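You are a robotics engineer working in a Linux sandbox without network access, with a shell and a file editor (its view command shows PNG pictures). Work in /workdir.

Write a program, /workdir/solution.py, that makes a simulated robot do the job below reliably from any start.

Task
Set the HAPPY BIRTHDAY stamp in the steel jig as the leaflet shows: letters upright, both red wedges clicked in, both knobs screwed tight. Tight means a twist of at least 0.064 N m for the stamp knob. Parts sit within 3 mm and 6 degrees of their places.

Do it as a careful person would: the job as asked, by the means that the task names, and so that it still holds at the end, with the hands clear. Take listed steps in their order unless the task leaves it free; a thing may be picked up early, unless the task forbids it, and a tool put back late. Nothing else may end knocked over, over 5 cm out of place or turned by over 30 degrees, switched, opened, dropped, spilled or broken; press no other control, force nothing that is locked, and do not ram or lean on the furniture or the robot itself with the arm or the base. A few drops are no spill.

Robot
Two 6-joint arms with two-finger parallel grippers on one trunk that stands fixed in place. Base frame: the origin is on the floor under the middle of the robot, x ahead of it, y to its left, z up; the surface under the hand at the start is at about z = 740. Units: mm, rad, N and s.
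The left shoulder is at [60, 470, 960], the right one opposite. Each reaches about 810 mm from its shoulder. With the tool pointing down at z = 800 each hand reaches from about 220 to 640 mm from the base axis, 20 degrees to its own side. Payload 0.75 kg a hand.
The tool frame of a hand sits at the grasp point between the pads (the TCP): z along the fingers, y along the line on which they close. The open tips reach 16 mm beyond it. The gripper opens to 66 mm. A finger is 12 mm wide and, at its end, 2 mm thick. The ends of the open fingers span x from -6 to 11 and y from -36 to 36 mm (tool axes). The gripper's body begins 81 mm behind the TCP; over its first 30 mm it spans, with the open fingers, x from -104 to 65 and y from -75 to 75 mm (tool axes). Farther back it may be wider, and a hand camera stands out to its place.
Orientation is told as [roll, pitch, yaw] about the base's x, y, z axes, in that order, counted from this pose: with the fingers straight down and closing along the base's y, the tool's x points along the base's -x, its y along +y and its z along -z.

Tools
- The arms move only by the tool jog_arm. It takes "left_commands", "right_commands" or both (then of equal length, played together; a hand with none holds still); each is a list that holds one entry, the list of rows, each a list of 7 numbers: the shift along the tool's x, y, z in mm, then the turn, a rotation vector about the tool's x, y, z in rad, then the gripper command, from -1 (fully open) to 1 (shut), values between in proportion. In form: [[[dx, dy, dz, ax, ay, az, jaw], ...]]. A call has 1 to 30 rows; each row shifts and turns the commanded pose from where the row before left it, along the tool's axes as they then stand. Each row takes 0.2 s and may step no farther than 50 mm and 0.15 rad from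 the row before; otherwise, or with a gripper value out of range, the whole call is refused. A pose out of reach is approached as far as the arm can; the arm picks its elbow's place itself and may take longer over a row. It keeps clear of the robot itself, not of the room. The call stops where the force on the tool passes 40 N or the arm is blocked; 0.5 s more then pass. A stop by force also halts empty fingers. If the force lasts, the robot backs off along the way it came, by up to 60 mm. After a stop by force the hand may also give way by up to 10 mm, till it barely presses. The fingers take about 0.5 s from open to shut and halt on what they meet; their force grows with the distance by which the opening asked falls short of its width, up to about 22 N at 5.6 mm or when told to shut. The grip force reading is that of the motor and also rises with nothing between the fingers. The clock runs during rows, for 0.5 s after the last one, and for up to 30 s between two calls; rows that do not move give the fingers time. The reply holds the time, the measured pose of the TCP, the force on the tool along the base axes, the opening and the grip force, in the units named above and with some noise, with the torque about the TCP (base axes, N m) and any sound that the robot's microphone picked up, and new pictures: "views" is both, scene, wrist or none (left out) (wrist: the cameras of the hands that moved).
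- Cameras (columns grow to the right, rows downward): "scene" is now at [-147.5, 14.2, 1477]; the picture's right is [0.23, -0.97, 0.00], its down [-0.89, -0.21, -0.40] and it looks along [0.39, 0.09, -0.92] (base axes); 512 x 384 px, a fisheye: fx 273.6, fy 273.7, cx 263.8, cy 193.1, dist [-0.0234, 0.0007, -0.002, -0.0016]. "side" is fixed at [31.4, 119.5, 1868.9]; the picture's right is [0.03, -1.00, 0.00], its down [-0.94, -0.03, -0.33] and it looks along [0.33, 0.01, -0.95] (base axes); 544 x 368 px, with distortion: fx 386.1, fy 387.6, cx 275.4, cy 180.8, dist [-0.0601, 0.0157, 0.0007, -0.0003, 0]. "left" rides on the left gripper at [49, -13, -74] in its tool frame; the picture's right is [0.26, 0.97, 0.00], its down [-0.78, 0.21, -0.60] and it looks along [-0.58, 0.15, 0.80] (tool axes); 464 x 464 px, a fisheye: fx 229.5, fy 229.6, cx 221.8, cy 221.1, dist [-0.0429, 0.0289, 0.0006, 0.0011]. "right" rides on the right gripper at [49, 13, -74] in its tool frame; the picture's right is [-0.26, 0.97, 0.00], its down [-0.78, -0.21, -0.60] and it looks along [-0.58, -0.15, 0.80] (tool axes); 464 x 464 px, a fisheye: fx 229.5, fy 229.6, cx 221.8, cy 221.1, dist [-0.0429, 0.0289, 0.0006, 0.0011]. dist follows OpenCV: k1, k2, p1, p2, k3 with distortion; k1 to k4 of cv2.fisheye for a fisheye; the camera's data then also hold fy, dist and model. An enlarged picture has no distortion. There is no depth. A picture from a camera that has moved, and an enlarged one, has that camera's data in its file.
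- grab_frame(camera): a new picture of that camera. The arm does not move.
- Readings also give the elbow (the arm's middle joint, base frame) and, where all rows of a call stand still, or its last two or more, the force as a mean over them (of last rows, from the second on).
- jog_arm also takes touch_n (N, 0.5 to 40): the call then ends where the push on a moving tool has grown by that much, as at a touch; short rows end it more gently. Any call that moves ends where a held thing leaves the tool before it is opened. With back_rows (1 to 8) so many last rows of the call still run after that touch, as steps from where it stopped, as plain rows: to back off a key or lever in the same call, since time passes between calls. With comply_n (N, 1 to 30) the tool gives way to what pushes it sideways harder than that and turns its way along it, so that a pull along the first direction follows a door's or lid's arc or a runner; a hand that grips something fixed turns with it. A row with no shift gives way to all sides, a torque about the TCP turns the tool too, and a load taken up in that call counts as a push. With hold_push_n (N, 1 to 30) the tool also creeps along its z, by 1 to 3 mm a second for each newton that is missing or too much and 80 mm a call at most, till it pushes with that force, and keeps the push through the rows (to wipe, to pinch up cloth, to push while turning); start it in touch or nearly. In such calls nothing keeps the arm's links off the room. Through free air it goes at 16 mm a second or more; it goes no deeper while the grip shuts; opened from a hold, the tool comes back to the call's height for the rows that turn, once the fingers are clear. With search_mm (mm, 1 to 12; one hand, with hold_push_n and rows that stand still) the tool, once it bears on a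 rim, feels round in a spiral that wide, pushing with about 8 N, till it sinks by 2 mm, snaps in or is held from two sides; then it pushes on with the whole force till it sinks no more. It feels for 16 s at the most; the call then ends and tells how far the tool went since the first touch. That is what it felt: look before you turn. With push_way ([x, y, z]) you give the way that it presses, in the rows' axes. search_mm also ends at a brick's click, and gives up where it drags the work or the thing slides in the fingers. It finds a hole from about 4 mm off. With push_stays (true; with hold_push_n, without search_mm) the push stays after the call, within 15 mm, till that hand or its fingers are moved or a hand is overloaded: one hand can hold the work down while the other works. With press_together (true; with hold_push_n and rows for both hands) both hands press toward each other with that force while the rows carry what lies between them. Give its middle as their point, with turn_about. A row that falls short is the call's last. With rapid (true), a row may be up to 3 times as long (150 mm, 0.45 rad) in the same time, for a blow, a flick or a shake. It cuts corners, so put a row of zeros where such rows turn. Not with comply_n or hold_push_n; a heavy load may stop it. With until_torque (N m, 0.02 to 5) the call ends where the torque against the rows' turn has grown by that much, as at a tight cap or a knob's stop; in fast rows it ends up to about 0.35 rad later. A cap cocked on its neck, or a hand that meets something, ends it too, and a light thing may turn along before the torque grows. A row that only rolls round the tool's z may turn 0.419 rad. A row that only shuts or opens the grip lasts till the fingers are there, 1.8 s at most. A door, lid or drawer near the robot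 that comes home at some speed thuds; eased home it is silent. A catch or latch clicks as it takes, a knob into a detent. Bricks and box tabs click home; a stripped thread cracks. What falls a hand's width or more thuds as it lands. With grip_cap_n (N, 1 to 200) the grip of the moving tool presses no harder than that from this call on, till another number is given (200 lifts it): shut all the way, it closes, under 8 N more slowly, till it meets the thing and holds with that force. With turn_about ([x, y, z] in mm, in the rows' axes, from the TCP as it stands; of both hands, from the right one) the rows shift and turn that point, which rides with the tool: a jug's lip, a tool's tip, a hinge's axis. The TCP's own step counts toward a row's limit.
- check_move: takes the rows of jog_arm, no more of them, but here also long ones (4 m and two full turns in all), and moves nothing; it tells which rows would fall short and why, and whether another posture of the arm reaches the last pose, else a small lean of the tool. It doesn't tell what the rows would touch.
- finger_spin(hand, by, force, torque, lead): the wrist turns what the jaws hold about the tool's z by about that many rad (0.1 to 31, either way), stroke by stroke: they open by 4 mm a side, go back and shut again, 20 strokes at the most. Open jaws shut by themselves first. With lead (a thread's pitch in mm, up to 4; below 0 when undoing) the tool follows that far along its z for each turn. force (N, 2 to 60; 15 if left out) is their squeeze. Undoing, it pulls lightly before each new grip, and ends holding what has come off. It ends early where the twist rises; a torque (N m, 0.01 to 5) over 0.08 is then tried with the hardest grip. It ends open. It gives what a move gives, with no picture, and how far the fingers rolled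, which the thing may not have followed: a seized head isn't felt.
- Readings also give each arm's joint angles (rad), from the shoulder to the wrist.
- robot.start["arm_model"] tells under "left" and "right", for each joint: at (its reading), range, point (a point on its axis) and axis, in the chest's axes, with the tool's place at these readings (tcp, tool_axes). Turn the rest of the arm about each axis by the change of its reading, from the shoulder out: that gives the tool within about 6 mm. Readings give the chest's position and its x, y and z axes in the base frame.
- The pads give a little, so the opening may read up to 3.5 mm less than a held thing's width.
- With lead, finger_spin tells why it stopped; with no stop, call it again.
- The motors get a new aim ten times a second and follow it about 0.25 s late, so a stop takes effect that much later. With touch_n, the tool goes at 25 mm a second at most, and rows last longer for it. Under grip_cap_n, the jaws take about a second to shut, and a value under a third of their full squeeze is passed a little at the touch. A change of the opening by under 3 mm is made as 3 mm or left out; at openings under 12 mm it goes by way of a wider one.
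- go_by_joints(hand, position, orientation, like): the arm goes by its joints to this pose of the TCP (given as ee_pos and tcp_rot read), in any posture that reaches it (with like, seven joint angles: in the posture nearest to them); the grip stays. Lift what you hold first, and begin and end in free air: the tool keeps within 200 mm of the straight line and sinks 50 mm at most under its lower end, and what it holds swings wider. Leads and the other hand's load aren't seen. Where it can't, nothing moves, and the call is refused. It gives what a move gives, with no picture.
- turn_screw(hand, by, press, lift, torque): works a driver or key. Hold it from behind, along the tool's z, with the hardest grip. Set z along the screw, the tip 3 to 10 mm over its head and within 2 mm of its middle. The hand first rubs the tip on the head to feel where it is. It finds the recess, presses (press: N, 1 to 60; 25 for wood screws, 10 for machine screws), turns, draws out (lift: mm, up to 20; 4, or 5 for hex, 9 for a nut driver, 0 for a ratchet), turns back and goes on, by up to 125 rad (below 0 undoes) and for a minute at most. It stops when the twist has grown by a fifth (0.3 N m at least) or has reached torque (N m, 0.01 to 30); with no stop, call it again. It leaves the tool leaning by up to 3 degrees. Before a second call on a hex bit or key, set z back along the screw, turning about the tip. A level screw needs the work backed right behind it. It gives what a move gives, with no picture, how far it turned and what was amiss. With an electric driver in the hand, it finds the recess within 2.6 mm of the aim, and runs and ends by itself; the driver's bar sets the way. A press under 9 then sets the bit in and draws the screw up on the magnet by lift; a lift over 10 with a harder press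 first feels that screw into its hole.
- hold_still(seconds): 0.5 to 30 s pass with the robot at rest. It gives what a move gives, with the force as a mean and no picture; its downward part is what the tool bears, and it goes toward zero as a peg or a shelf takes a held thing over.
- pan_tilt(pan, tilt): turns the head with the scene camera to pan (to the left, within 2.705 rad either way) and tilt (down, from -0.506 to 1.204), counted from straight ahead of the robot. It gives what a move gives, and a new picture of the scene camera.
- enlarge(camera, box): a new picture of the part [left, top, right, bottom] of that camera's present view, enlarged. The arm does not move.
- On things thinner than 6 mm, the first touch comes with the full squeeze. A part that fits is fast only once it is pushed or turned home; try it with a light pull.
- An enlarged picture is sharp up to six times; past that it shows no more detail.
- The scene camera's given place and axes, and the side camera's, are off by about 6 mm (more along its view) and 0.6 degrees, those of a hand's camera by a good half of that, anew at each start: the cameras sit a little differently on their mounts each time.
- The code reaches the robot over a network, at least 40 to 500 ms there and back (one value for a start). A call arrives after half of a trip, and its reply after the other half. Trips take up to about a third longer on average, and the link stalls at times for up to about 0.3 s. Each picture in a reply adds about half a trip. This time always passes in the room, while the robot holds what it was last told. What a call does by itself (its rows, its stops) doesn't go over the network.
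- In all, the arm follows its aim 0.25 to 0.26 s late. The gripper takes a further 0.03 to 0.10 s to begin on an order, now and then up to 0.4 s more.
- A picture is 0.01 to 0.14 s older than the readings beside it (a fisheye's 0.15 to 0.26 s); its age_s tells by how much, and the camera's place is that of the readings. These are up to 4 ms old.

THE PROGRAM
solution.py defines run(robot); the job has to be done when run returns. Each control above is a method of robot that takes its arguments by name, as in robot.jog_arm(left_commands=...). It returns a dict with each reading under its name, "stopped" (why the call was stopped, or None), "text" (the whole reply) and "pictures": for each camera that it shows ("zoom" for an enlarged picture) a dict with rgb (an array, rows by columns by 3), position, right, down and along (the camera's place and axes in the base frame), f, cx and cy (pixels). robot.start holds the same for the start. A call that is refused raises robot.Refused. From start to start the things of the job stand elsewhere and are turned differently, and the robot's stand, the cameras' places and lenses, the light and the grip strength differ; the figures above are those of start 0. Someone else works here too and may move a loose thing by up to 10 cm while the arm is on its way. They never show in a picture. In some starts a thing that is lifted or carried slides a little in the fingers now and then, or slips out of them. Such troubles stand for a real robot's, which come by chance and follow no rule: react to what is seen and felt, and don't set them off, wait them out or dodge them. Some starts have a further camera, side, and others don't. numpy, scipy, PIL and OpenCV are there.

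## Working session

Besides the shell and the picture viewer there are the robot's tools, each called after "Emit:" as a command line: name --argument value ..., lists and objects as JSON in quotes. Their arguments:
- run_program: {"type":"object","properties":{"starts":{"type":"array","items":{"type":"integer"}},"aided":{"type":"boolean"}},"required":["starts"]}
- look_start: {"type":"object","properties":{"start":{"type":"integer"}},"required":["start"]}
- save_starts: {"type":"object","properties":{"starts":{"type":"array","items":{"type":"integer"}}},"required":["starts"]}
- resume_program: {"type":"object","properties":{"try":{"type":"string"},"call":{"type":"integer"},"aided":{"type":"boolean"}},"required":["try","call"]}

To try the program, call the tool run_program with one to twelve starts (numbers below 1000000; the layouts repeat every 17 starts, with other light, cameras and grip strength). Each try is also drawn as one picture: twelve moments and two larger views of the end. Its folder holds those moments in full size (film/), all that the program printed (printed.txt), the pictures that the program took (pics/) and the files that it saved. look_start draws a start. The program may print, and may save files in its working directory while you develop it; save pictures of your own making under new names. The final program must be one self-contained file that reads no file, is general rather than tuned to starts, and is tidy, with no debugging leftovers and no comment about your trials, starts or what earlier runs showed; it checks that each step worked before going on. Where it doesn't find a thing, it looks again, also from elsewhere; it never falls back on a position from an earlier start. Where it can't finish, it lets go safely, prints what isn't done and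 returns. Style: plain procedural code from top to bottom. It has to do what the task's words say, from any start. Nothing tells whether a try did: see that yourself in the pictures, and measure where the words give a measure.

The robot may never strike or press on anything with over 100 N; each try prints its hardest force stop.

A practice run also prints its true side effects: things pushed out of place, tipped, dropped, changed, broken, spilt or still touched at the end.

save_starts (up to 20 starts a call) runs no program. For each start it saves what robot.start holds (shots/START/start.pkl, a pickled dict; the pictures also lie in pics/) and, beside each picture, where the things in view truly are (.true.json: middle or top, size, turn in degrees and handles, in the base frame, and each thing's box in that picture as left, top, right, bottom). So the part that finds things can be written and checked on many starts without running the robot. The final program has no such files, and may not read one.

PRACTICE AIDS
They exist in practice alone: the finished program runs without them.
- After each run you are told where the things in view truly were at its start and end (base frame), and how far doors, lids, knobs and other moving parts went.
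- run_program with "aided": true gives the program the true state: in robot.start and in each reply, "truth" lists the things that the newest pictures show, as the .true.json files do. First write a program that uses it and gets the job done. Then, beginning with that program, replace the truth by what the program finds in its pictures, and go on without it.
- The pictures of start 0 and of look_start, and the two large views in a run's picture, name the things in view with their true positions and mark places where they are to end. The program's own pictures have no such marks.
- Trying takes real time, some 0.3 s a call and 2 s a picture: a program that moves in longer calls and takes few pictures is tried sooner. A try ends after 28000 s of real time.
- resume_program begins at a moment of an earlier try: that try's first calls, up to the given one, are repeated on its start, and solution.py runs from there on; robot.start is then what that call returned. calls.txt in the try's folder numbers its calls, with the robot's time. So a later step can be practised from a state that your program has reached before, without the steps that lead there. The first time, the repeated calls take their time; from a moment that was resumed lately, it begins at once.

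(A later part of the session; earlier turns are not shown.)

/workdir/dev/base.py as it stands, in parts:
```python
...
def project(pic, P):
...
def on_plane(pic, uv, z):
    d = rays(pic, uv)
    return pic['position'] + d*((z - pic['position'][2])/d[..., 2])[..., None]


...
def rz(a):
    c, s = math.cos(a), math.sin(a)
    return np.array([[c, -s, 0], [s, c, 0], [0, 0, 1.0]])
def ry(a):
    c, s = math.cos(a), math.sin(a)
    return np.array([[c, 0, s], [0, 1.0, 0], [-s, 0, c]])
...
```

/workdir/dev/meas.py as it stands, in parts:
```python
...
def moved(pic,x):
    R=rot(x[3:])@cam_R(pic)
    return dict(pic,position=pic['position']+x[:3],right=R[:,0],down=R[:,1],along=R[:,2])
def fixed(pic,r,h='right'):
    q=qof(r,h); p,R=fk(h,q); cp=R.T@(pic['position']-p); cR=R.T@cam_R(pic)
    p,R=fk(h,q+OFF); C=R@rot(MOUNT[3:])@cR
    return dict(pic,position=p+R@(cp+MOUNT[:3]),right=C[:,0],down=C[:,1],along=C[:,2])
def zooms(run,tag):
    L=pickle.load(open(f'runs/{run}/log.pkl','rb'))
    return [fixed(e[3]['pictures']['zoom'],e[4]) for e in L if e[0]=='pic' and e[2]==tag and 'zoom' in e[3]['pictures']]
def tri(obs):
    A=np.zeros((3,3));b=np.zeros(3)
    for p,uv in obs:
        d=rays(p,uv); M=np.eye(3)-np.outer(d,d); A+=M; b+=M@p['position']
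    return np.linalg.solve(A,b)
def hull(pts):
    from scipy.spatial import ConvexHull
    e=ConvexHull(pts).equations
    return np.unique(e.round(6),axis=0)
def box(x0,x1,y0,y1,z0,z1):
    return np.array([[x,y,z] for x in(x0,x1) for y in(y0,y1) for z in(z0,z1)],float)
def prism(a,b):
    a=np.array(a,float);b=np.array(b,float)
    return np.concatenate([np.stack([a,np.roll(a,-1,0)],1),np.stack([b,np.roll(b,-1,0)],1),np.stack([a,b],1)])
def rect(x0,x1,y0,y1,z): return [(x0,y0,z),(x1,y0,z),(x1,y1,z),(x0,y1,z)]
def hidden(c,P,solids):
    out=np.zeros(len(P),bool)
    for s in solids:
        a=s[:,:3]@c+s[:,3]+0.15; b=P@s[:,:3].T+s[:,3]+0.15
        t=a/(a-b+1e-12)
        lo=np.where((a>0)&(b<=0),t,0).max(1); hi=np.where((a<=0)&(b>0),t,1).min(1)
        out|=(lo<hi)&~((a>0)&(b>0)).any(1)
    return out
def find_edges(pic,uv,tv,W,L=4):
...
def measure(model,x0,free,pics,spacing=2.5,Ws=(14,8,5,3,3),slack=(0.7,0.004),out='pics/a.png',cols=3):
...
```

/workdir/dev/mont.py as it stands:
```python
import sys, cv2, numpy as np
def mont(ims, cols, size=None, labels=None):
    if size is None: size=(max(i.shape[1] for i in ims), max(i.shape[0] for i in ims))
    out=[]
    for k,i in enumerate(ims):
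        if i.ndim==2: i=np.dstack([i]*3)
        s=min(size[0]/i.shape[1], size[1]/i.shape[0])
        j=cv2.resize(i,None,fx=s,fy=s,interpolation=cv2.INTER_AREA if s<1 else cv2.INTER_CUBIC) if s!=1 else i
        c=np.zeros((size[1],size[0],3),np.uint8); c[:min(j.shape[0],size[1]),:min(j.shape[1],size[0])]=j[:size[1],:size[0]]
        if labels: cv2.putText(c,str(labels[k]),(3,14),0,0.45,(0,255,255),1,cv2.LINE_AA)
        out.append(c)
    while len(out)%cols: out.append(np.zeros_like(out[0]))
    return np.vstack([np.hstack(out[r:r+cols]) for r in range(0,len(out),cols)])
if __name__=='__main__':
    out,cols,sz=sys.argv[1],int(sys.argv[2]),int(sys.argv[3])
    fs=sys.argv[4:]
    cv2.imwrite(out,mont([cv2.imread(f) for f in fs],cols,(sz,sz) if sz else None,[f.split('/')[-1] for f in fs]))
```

View /workdir/pics/a.png

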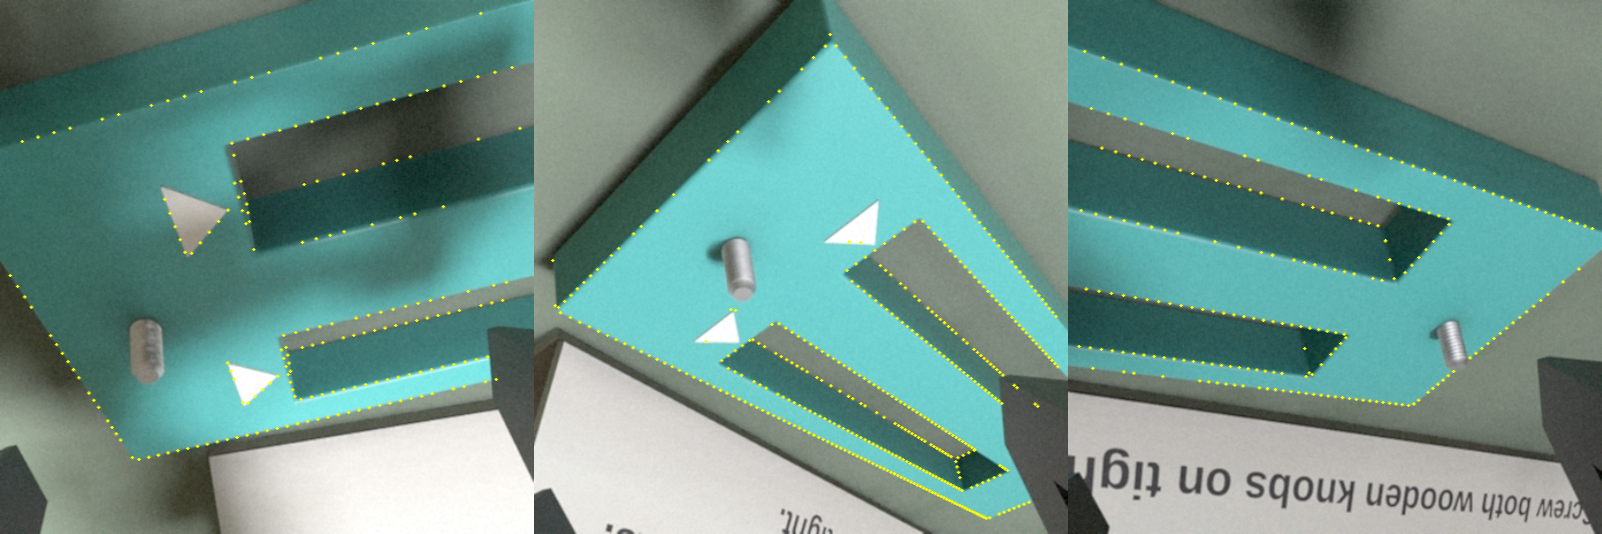

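```bash
cd /workdir; cat > dev/m_rest.py <<'EOF'
from meas import *
W=zooms('005_start0','w')
print('w corners',[on_plane(W[0],u,754) for u in [(105,207),(231,125),(370,349),(258,411)]])
def wedge(x):
    # lying: x along (tip at +x), y width, z thickness
    w,t=x['w']/2,x['t']/2
    prof=[(-x['head'],-t),(x['k'],-t),(x['blade'],-x['tip']/2),(x['blade'],x['tip']/2),(x['k'],t),(-x['head'],t)]
    E=[prism([(a,-w,b) for a,b in prof],[(a,w,b) for a,b in prof])]
    S=[np.array([(a,s*w,b) for a,b in prof for s in(1,-1)]),box(-x['et'],0,-x['ew']/2,x['ew']/2,-t,t)]
    for s in(1,-1): E.append(prism(rect(-x['et'],0,s*w,s*x['ew']/2,-t),rect(-x['et'],0,s*w,s*x['ew']/2,t)))
    return np.concatenate(E),S
a,b,c,d=[on_plane(W[0],u,754) for u in [(105,207),(231,125),(370,349),(258,411)]]
v=(c+d)/2-(a+b)/2; yaw=np.degrees(np.arctan2(v[1],v[0])); p=(a+b)/2+v/np.linalg.norm(v)*22.5
x0=dict(x=p[0],y=p[1],z=747,yaw=yaw,w=20,t=14,head=22.5,k=5,blade=15,tip=9,et=3,ew=28)
measure(wedge,x0,list(x0),W,spacing=1.2,Ws=(20,14,8,5,3,3),out='pics/a.png')
J=zooms('006_start0','j')
L=pickle.load(open('runs/003_start0/log.pkl','rb'))
go=None;Z=[]
for e in L:
    if e[0]=='go': go=e[4]
    elif e[1]=='right' and e[2] is not None: Z.append(fixed(e[3]['pictures']['zoom'],go))
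J.append(Z[4]); J.append(Z[3])
for n,o in dict(c1=[(0,(171,469-464)),(1,(884-464,672-464)),(2,(490-464,555-464))],c2=[(0,(307,900-464)),(1,(544-464,817-464)),(2,(637-464,924-464))],b1=[(0,(262,682-464)),(1,(752-464,746-464)),(2,(569-464,720-464))],tab=[(0,(149,713-464)),(1,(697-464,672-464)),(2,(487-464,752-464))],tab2=[(0,(184,797-464)),(1,(617-464,711-464)),(2,(521-464,824-464))]).items(): print(n,tri([(J[i],u) for i,u in o]))
print([on_plane(J[2],np.array(u)-464,754) for u in [(610,540),(749,491),(754,525),(620,568),(623,580),(754,537)]])
EOF
python3 dev/m_rest.py
```

```text
w corners [array([ 374.88, -406.84,  754.  ]), array([ 370.2 , -388.49,  754.  ]), array([ 404.41, -378.99,  754.  ]), array([ 409.29, -396.93,  754.  ])]
{'x': 394.48, 'y': -392.45, 'z': 745.2, 'yaw': 15.22, 'w': 19.67, 't': 12.82, 'head': 22.07, 'k': 5.86, 'blade': 15.75, 'tip': 8.77, 'et': 2.82, 'ew': 27.07} med px 0.14171410789735595
[[-0.28  0.44  0.04 -0.19 -0.2   0.  ]
 [ 0.02 -0.06  0.22  0.3  -0.02  0.03]
 [ 0.05 -0.27 -0.69 -0.02  0.24  0.04]
 [ 0.6   0.04  0.34  0.38  0.15 -0.06]
 [-0.19 -0.07 -0.17 -0.11  0.31  0.01]]
c1 [ 398.87 -159.    747.62]
c2 [ 505.49 -159.17  747.61]
b1 [ 437.32 -154.65  750.22]
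tab [ 440.94 -181.31  743.13]
tab2 [ 464.   -181.57  743.52]
[array([ 403.9 , -131.78,  754.  ]), array([ 403.93, -101.66,  754.  ]), array([ 409.97, -101.87,  754.  ]), array([ 409.4 , -131.44,  754.  ]), array([ 411.76, -131.55,  754.  ]), array([ 412.07, -102.3 ,  754.  ])]
```

View /workdir/pics/a.png

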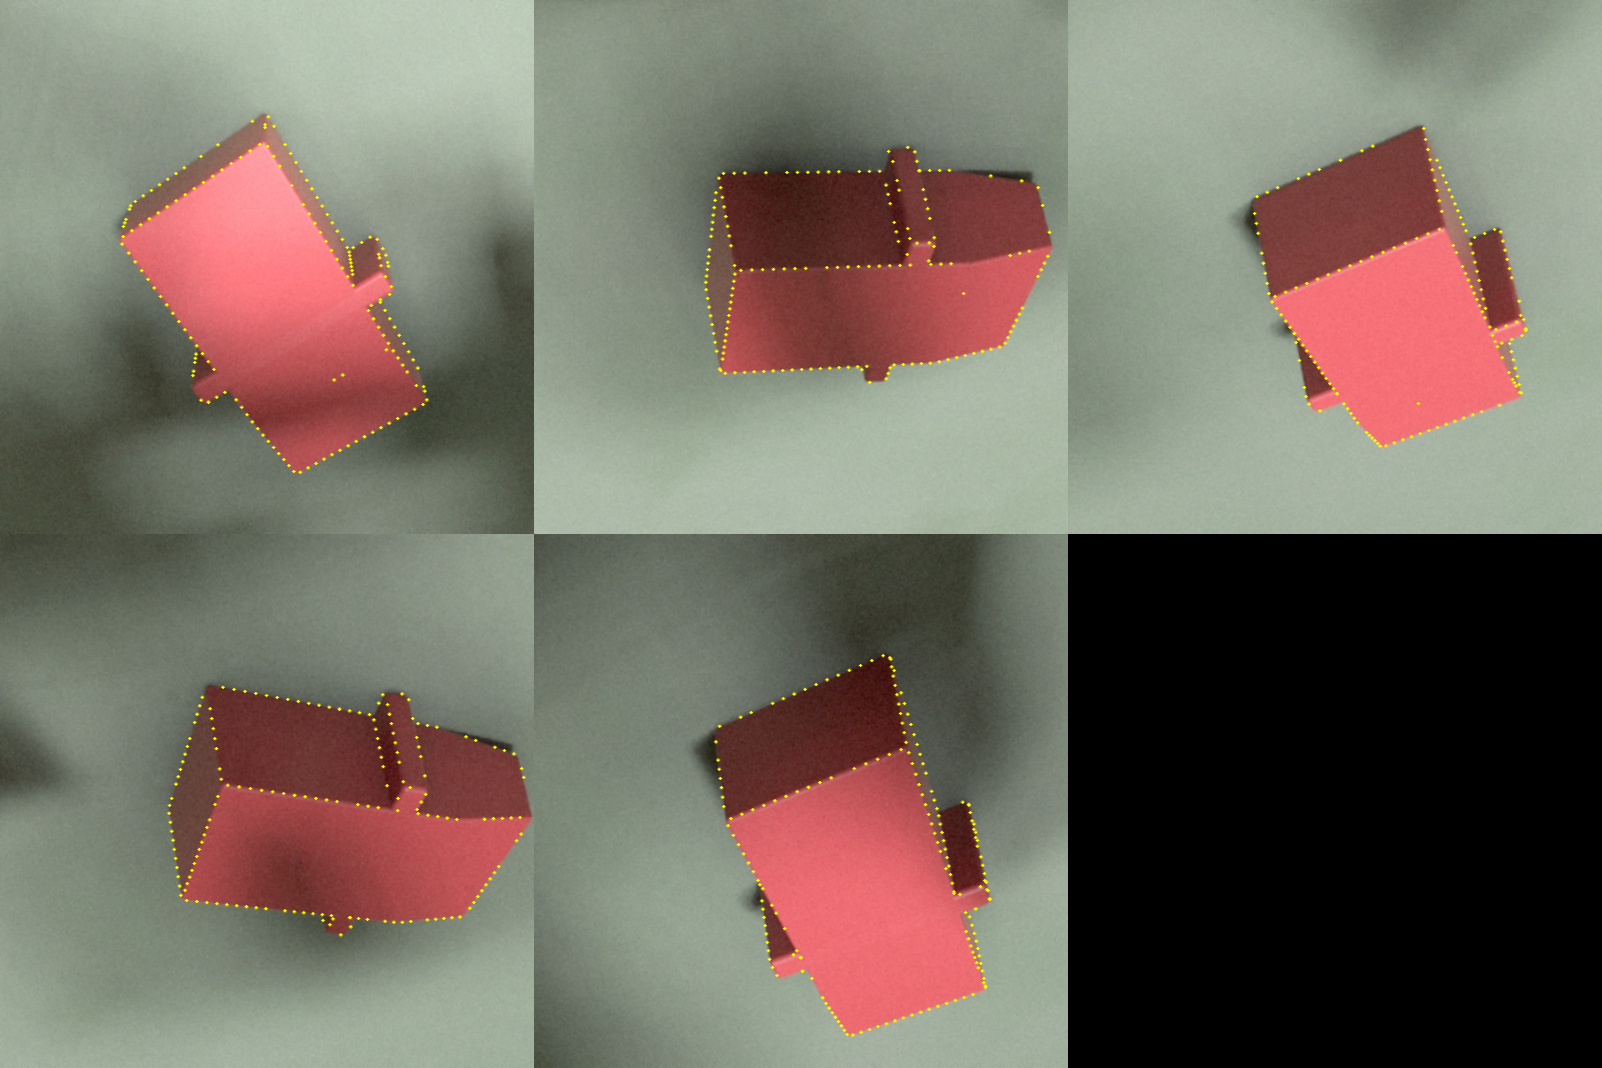

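```bash
cd /workdir; cat > dev/m_rest.py <<'EOF'
from meas import *
J=zooms('006_start0','j')
L=pickle.load(open('runs/003_start0/log.pkl','rb'))
go=None;Z=[]
for e in L:
    if e[0]=='go': go=e[4]
    elif e[1]=='right' and e[2] is not None: Z.append(fixed(e[3]['pictures']['zoom'],go))
J.append(Z[4])
def jig(x):
    H=x['H']; E=[prism(rect(-x['L'],x['L'],-x['W'],x['W'],0),rect(-x['L'],x['L'],-x['W'],x['W'],H))]
    S=[box(-x['L'],x['L'],-x['W'],x['W'],0,H)]
    def block(g,f):
        prof=[(g,H),(g,H+x['h1']),(g+x['ch'],H+x['h']),(g+x['th'],H+x['h']),(g+x['th'],H)]
        a=[f(-x['bl'],u,z) for u,z in prof]; b=[f(x['bl'],u,z) for u,z in prof]
        E.append(prism(a,b)); S.append(np.array(a+b))
    for s in(1,-1):
        for t in(1,-1): block(x['gy'],lambda l,u,z:(t*x['bx']+l,s*u,z))
        block(x['gx'],lambda l,u,z:(s*u,l,z))
    return np.concatenate(E),S
x0=dict(x=452.2,y=-31.5,z=739.5,yaw=-90,H=8,L=127.5,W=53.3,h1=3,h=6,ch=2.5,th=8,bl=15,bx=85,gy=40.8,gx=114.8)
x,C=measure(jig,x0,[k for k in x0 if k!='L'],J,spacing=1.5,Ws=(10,8,5,3,2,2),out='pics/a.png')
K=zooms('006_start0','k')+[Z[5]]
print('hole',on_plane(K[1],(266,1085-928),750),'top',on_plane(K[2],(582-464,1235-928),752),on_plane(K[2],(826-464,1158-928),750))
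a=on_plane(K[1],(266,1085-928),750); b=on_plane(K[2],(582-464,1235-928),752); v=b-a
# silhouettes
import scipy.optimize as so
def sil(x,p):
    R=rz(np.radians(x['yaw']))@ry(np.radians(90+x['pitch'])); t=np.array([x['x'],x['y'],x['z']]); c=(p['position']-t)@R
    prof=np.array([(0,x['r0']),(x['z1'],x['r1']),(x['z2'],x['r2']),(x['z3'],x['r3']),(x['z4'],x['r3']),(x['z5'],x['r5'])])
    return R,t,c,prof
def pts(x,p,u,ang):
    R,t,c,prof=sil(x,p); out=[];tan=[]
    for (z0,r0),(z1,r1) in zip(prof,prof[1:]):
        m=(r1-r0)/(z1-z0); cs=np.clip((r0+m*(c[2]-z0))/np.hypot(c[0],c[1]),-1,1)
        for s in(1,-1):
            a=np.arctan2(c[1],c[0])+s*np.arccos(cs); r=r0+(r1-r0)*u
            out.append(np.c_[r*np.cos(a),r*np.sin(a),z0+(z1-z0)*u]); tan.append(np.tile([m*np.cos(a),m*np.sin(a),1],(len(u),1)))
    for z,r in prof[[0,2,3,4,5]]:
        out.append(np.c_[r*np.cos(ang),r*np.sin(ang),z+0*ang]); tan.append(np.c_[-np.sin(ang),np.cos(ang),0*ang])
    return np.concatenate(out)@R.T+t,np.concatenate(tan)@R.T
x=dict(x=a[0],y=a[1],z=750,yaw=np.degrees(np.arctan2(v[1],v[0])),pitch=-5,r0=11,z1=13,r1=9,z2=26,r2=8.5,z3=32,r3=14.5,z4=44,z5=50,r5=9); names=list(x); x00=dict(x)
u=np.linspace(.15,.85,6); ang=np.arange(36)*np.pi/18
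cams=np.zeros((len(K),6))
for W in (25,18,12,8,5,3,3):
    obs=[]
    for k,p in enumerate(K):
        p2=moved(p,cams[k]); P,T=pts(x,p2,u,ang); R,t,c,prof=sil(x,p2)
        S=[hull(np.array([(r*np.cos(a),r*np.sin(a),z) for z,r in prof[i:i+2] for a in ang])@R.T+t) for i in range(5)]
        uv=project(p2,P); tv=project(p2,P+.1*T)-uv; tv/=np.linalg.norm(tv,axis=1,keepdims=True)
        j=np.flatnonzero(~hidden(p2['position'],P,S)); U,n,ok=find_edges(p,uv[j],tv[j],W,3); obs.append((j[ok],U[ok],n[ok]))
    def res(z):
        y=dict(zip(names,z)); c=z[len(names):].reshape(-1,6)
        return np.r_[np.concatenate([((project(moved(p,c[k]),pts(y,moved(p,c[k]),u,ang)[0][j])-U)*n).sum(1)/.5 for k,(p,(j,U,n)) in enumerate(zip(K,obs))]),(c/np.repeat([.7,.004],3)).ravel(),z[:len(names)]-list(x00.values())]
    r=least_squares(res,np.r_[list(x.values()),cams.ravel()],loss='cauchy',f_scale=max(1,W/3),x_scale='jac'); x=dict(zip(names,r.x)); cams=r.x[len(names):].reshape(-1,6)
print({k:round(float(v),2) for k,v in x.items()})
ims=[]
for k,p in enumerate(K):
    im=(255*(p['rgb'][...,::-1]/255.)**0.7).astype(np.uint8).copy(); p2=moved(p,cams[k])
    for w in project(p2,pts(x,p2,u,ang)[0][obs[k][0]]): cv2.circle(im,tuple(np.round(w*16).astype(int)),16,(0,255,255),-1,cv2.LINE_AA,4)
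    ims.append(im)
cv2.imwrite('pics/a.png',np.vstack([cv2.imread('pics/a.png')[:,:1600],mont(ims,4,(400,400))]))
EOF
python3 dev/m_rest.py
```

```text
{'x': 451.73, 'y': -31.68, 'z': 736.56, 'yaw': -90.06, 'H': 8.4, 'L': 127.5, 'W': 53.96, 'h1': 0.37, 'h': 8.3, 'ch': 2.34, 'th': 8.45, 'bl': 14.99, 'bx': 84.33, 'gy': 41.0, 'gx': 114.36} med px 0.13421435416276387
[[-2.51  2.79  1.32 -0.96  0.33  0.02]
 [-0.16  0.05 -1.6  -0.15  0.16 -0.02]
 [ 0.53 -0.24 -0.02  0.37  0.74  0.08]]
hole [265.33 -36.07 750.  ] top [310.76 -35.85 752.  ] [262.78 -34.82 750.  ]
{'x': 264.48, 'y': -36.62, 'z': 749.77, 'yaw': 1.12, 'pitch': -6.04, 'r0': 10.61, 'z1': 18.86, 'r1': 8.7, 'z2': 26.99, 'r2': 8.6, 'z3': 29.45, 'r3': 14.13, 'z4': 41.61, 'z5': 46.63, 'r5': 9.11}
```

View /workdir/pics/a.png

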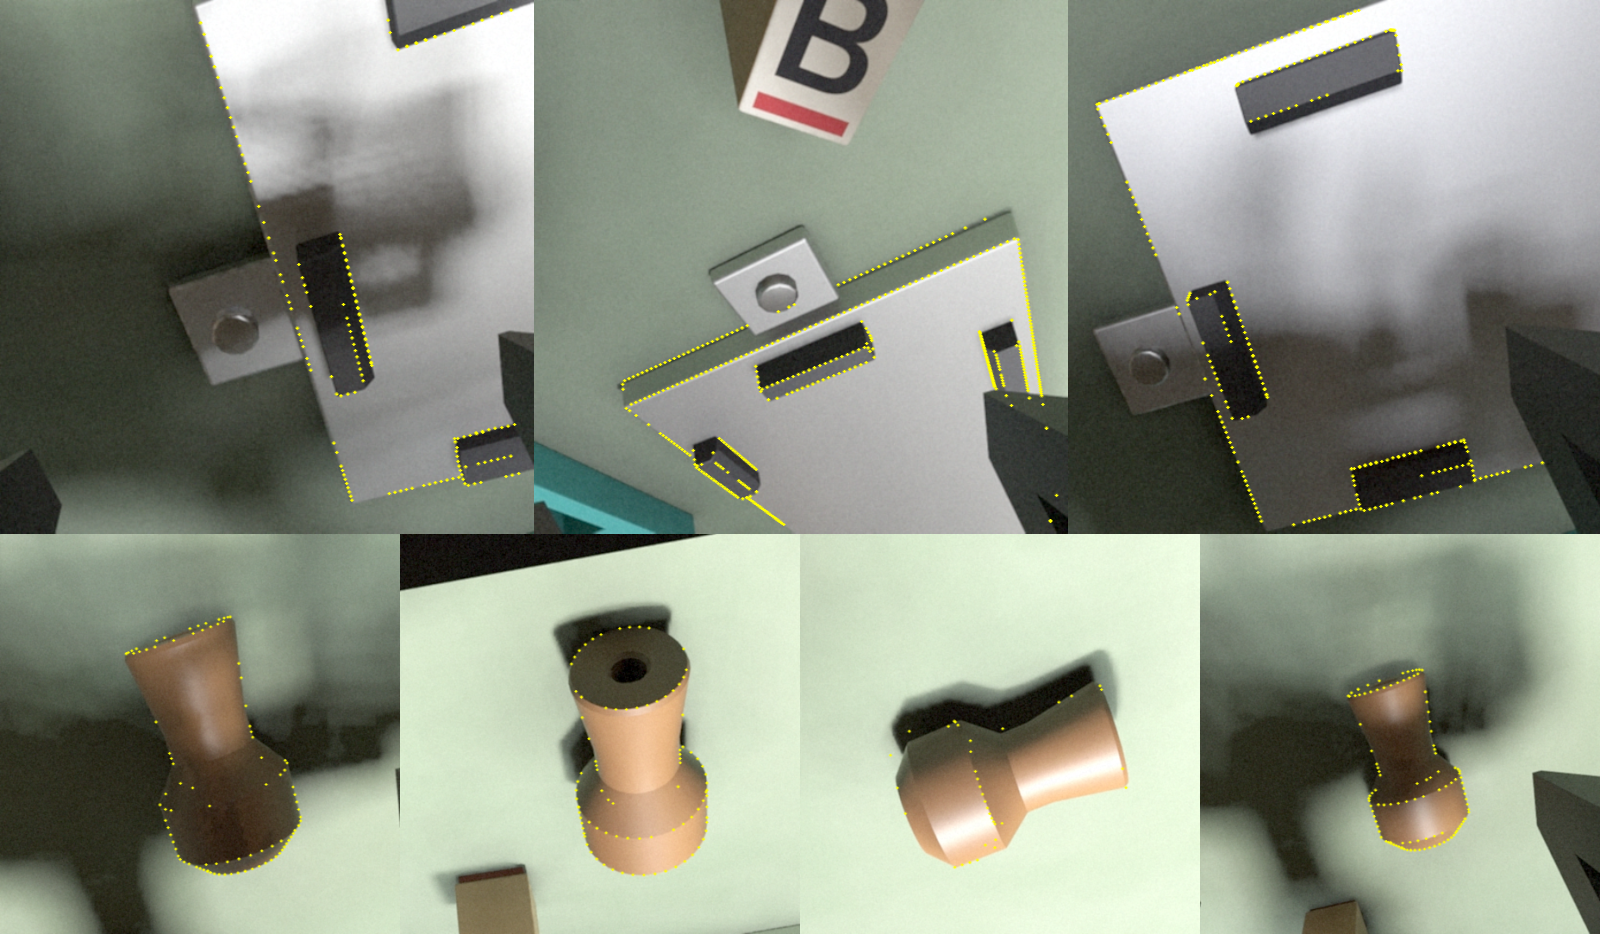

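```bash
cd /workdir; python3 - <<'EOF'
s=open('dev/m_rest.py').read()
s=s.replace("x0=dict(x=452.2,y=-31.5,z=739.5,yaw=-90,H=8,L=127.5,W=53.3,h1=3,h=6,ch=2.5,th=8,bl=15,bx=85,gy=40.8,gx=114.8)","x0=dict(x=452.2,y=-31.5,z=739.5,yaw=-90,H=8,L=127.5,W=53.3,h1=5,h=8,ch=2.5,th=8,bl=15,bx=85,gy=40.8,gx=114.8)")
s=s.replace("if k!='L'],J,spacing=1.5,Ws=(10,8,5,3,2,2),","if k not in('L','z')],J,spacing=1.5,Ws=(6,5,4,3,2,2),slack=(0.3,0.002),")
s=s.replace("r0=11,z1=13,r1=9,z2=26,r2=8.5,z3=32,r3=14.5,z4=44,z5=50,r5=9)","r0=11,z1=1.5,r1=10.9,z2=22,r2=8.2,z3=29.5,r3=14.1,z4=41.5,z5=46.5,r5=9); x.update(x=264.5,y=-36.6,z=749.8,yaw=1.1,pitch=-6,r0=10)")
s=s.replace("(25,18,12,8,5,3,3)","(8,6,5,3,3)").replace("prof[[0,2,3,4,5]]","prof")
open('dev/m_rest.py','w').write(s)
EOF
python3 dev/m_rest.py
```

```text
{'x': 451.46, 'y': -31.79, 'z': 739.5, 'yaw': -90.06, 'H': 8.3, 'L': 127.5, 'W': 53.21, 'h1': 5.31, 'h': 8.34, 'ch': 2.39, 'th': 8.36, 'bl': 14.8, 'bx': 85.26, 'gy': 40.37, 'gx': 114.74} med px 0.11722980354575471
[[-0.19 -0.02  0.15 -0.    0.26  0.06]
 [ 0.07  1.77 -0.16 -0.18  0.14 -0.03]
 [ 0.07 -0.03  0.02  0.01  0.39 -0.05]]
hole [265.33 -36.07 750.  ] top [310.76 -35.85 752.  ] [262.78 -34.82 750.  ]
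{'x': 264.13, 'y': -36.54, 'z': 750.26, 'yaw': 1.12, 'pitch': -5.81, 'r0': 10.5, 'z1': 1.03, 'r1': 11.02, 'z2': 22.21, 'r2': 8.59, 'z3': 29.31, 'r3': 14.08, 'z4': 41.43, 'z5': 46.43, 'r5': 9.13}
```

View /workdir/pics/a.png

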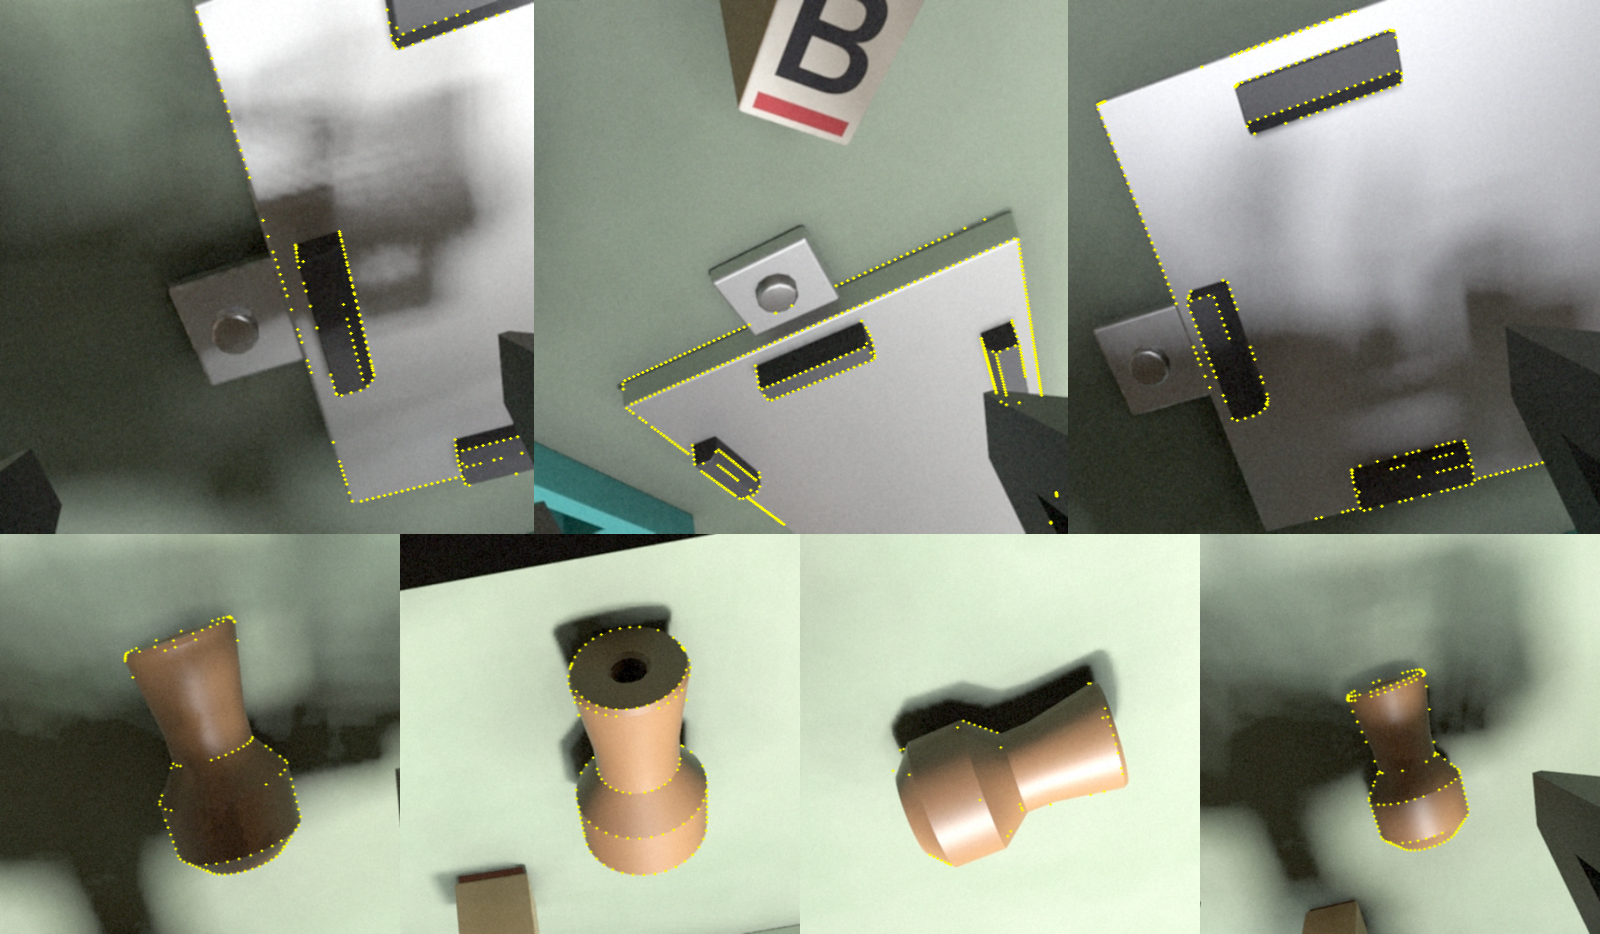

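```bash
cd /workdir; python3 - <<'EOF'
import sys; sys.path.insert(0,'dev')
from base import *
from mont import mont
T,L=pickle.load(open('runs/007_start0/log.pkl','rb'))
ims=[]
for e in L:
    if e[0]=='pic' and e[2]=='fingers' and e[1]=='right':
        p=list(e[3]['pictures'].values())[0]; im=p['rgb'][...,::-1]; ims.append((255*(im/255.)**0.5).astype(np.uint8))
cv2.imwrite('pics/b.png',mont([ims[2],ims[4]],2,(800,800)))
L=pickle.load(open('runs/004_start0/log.pkl','rb'))
Z=[e[3]['pictures']['zoom'] for e in L if e[0]=='pic' and e[1]=='left' and e[2]=='grip']
cv2.imwrite('pics/a.png',mont([(255*(Z[i]['rgb'][60:330,150:420,::-1]/255.)**0.6).astype(np.uint8) for i in (2,4)],2,(810,810)))
EOF
```

```text
(no output)
```

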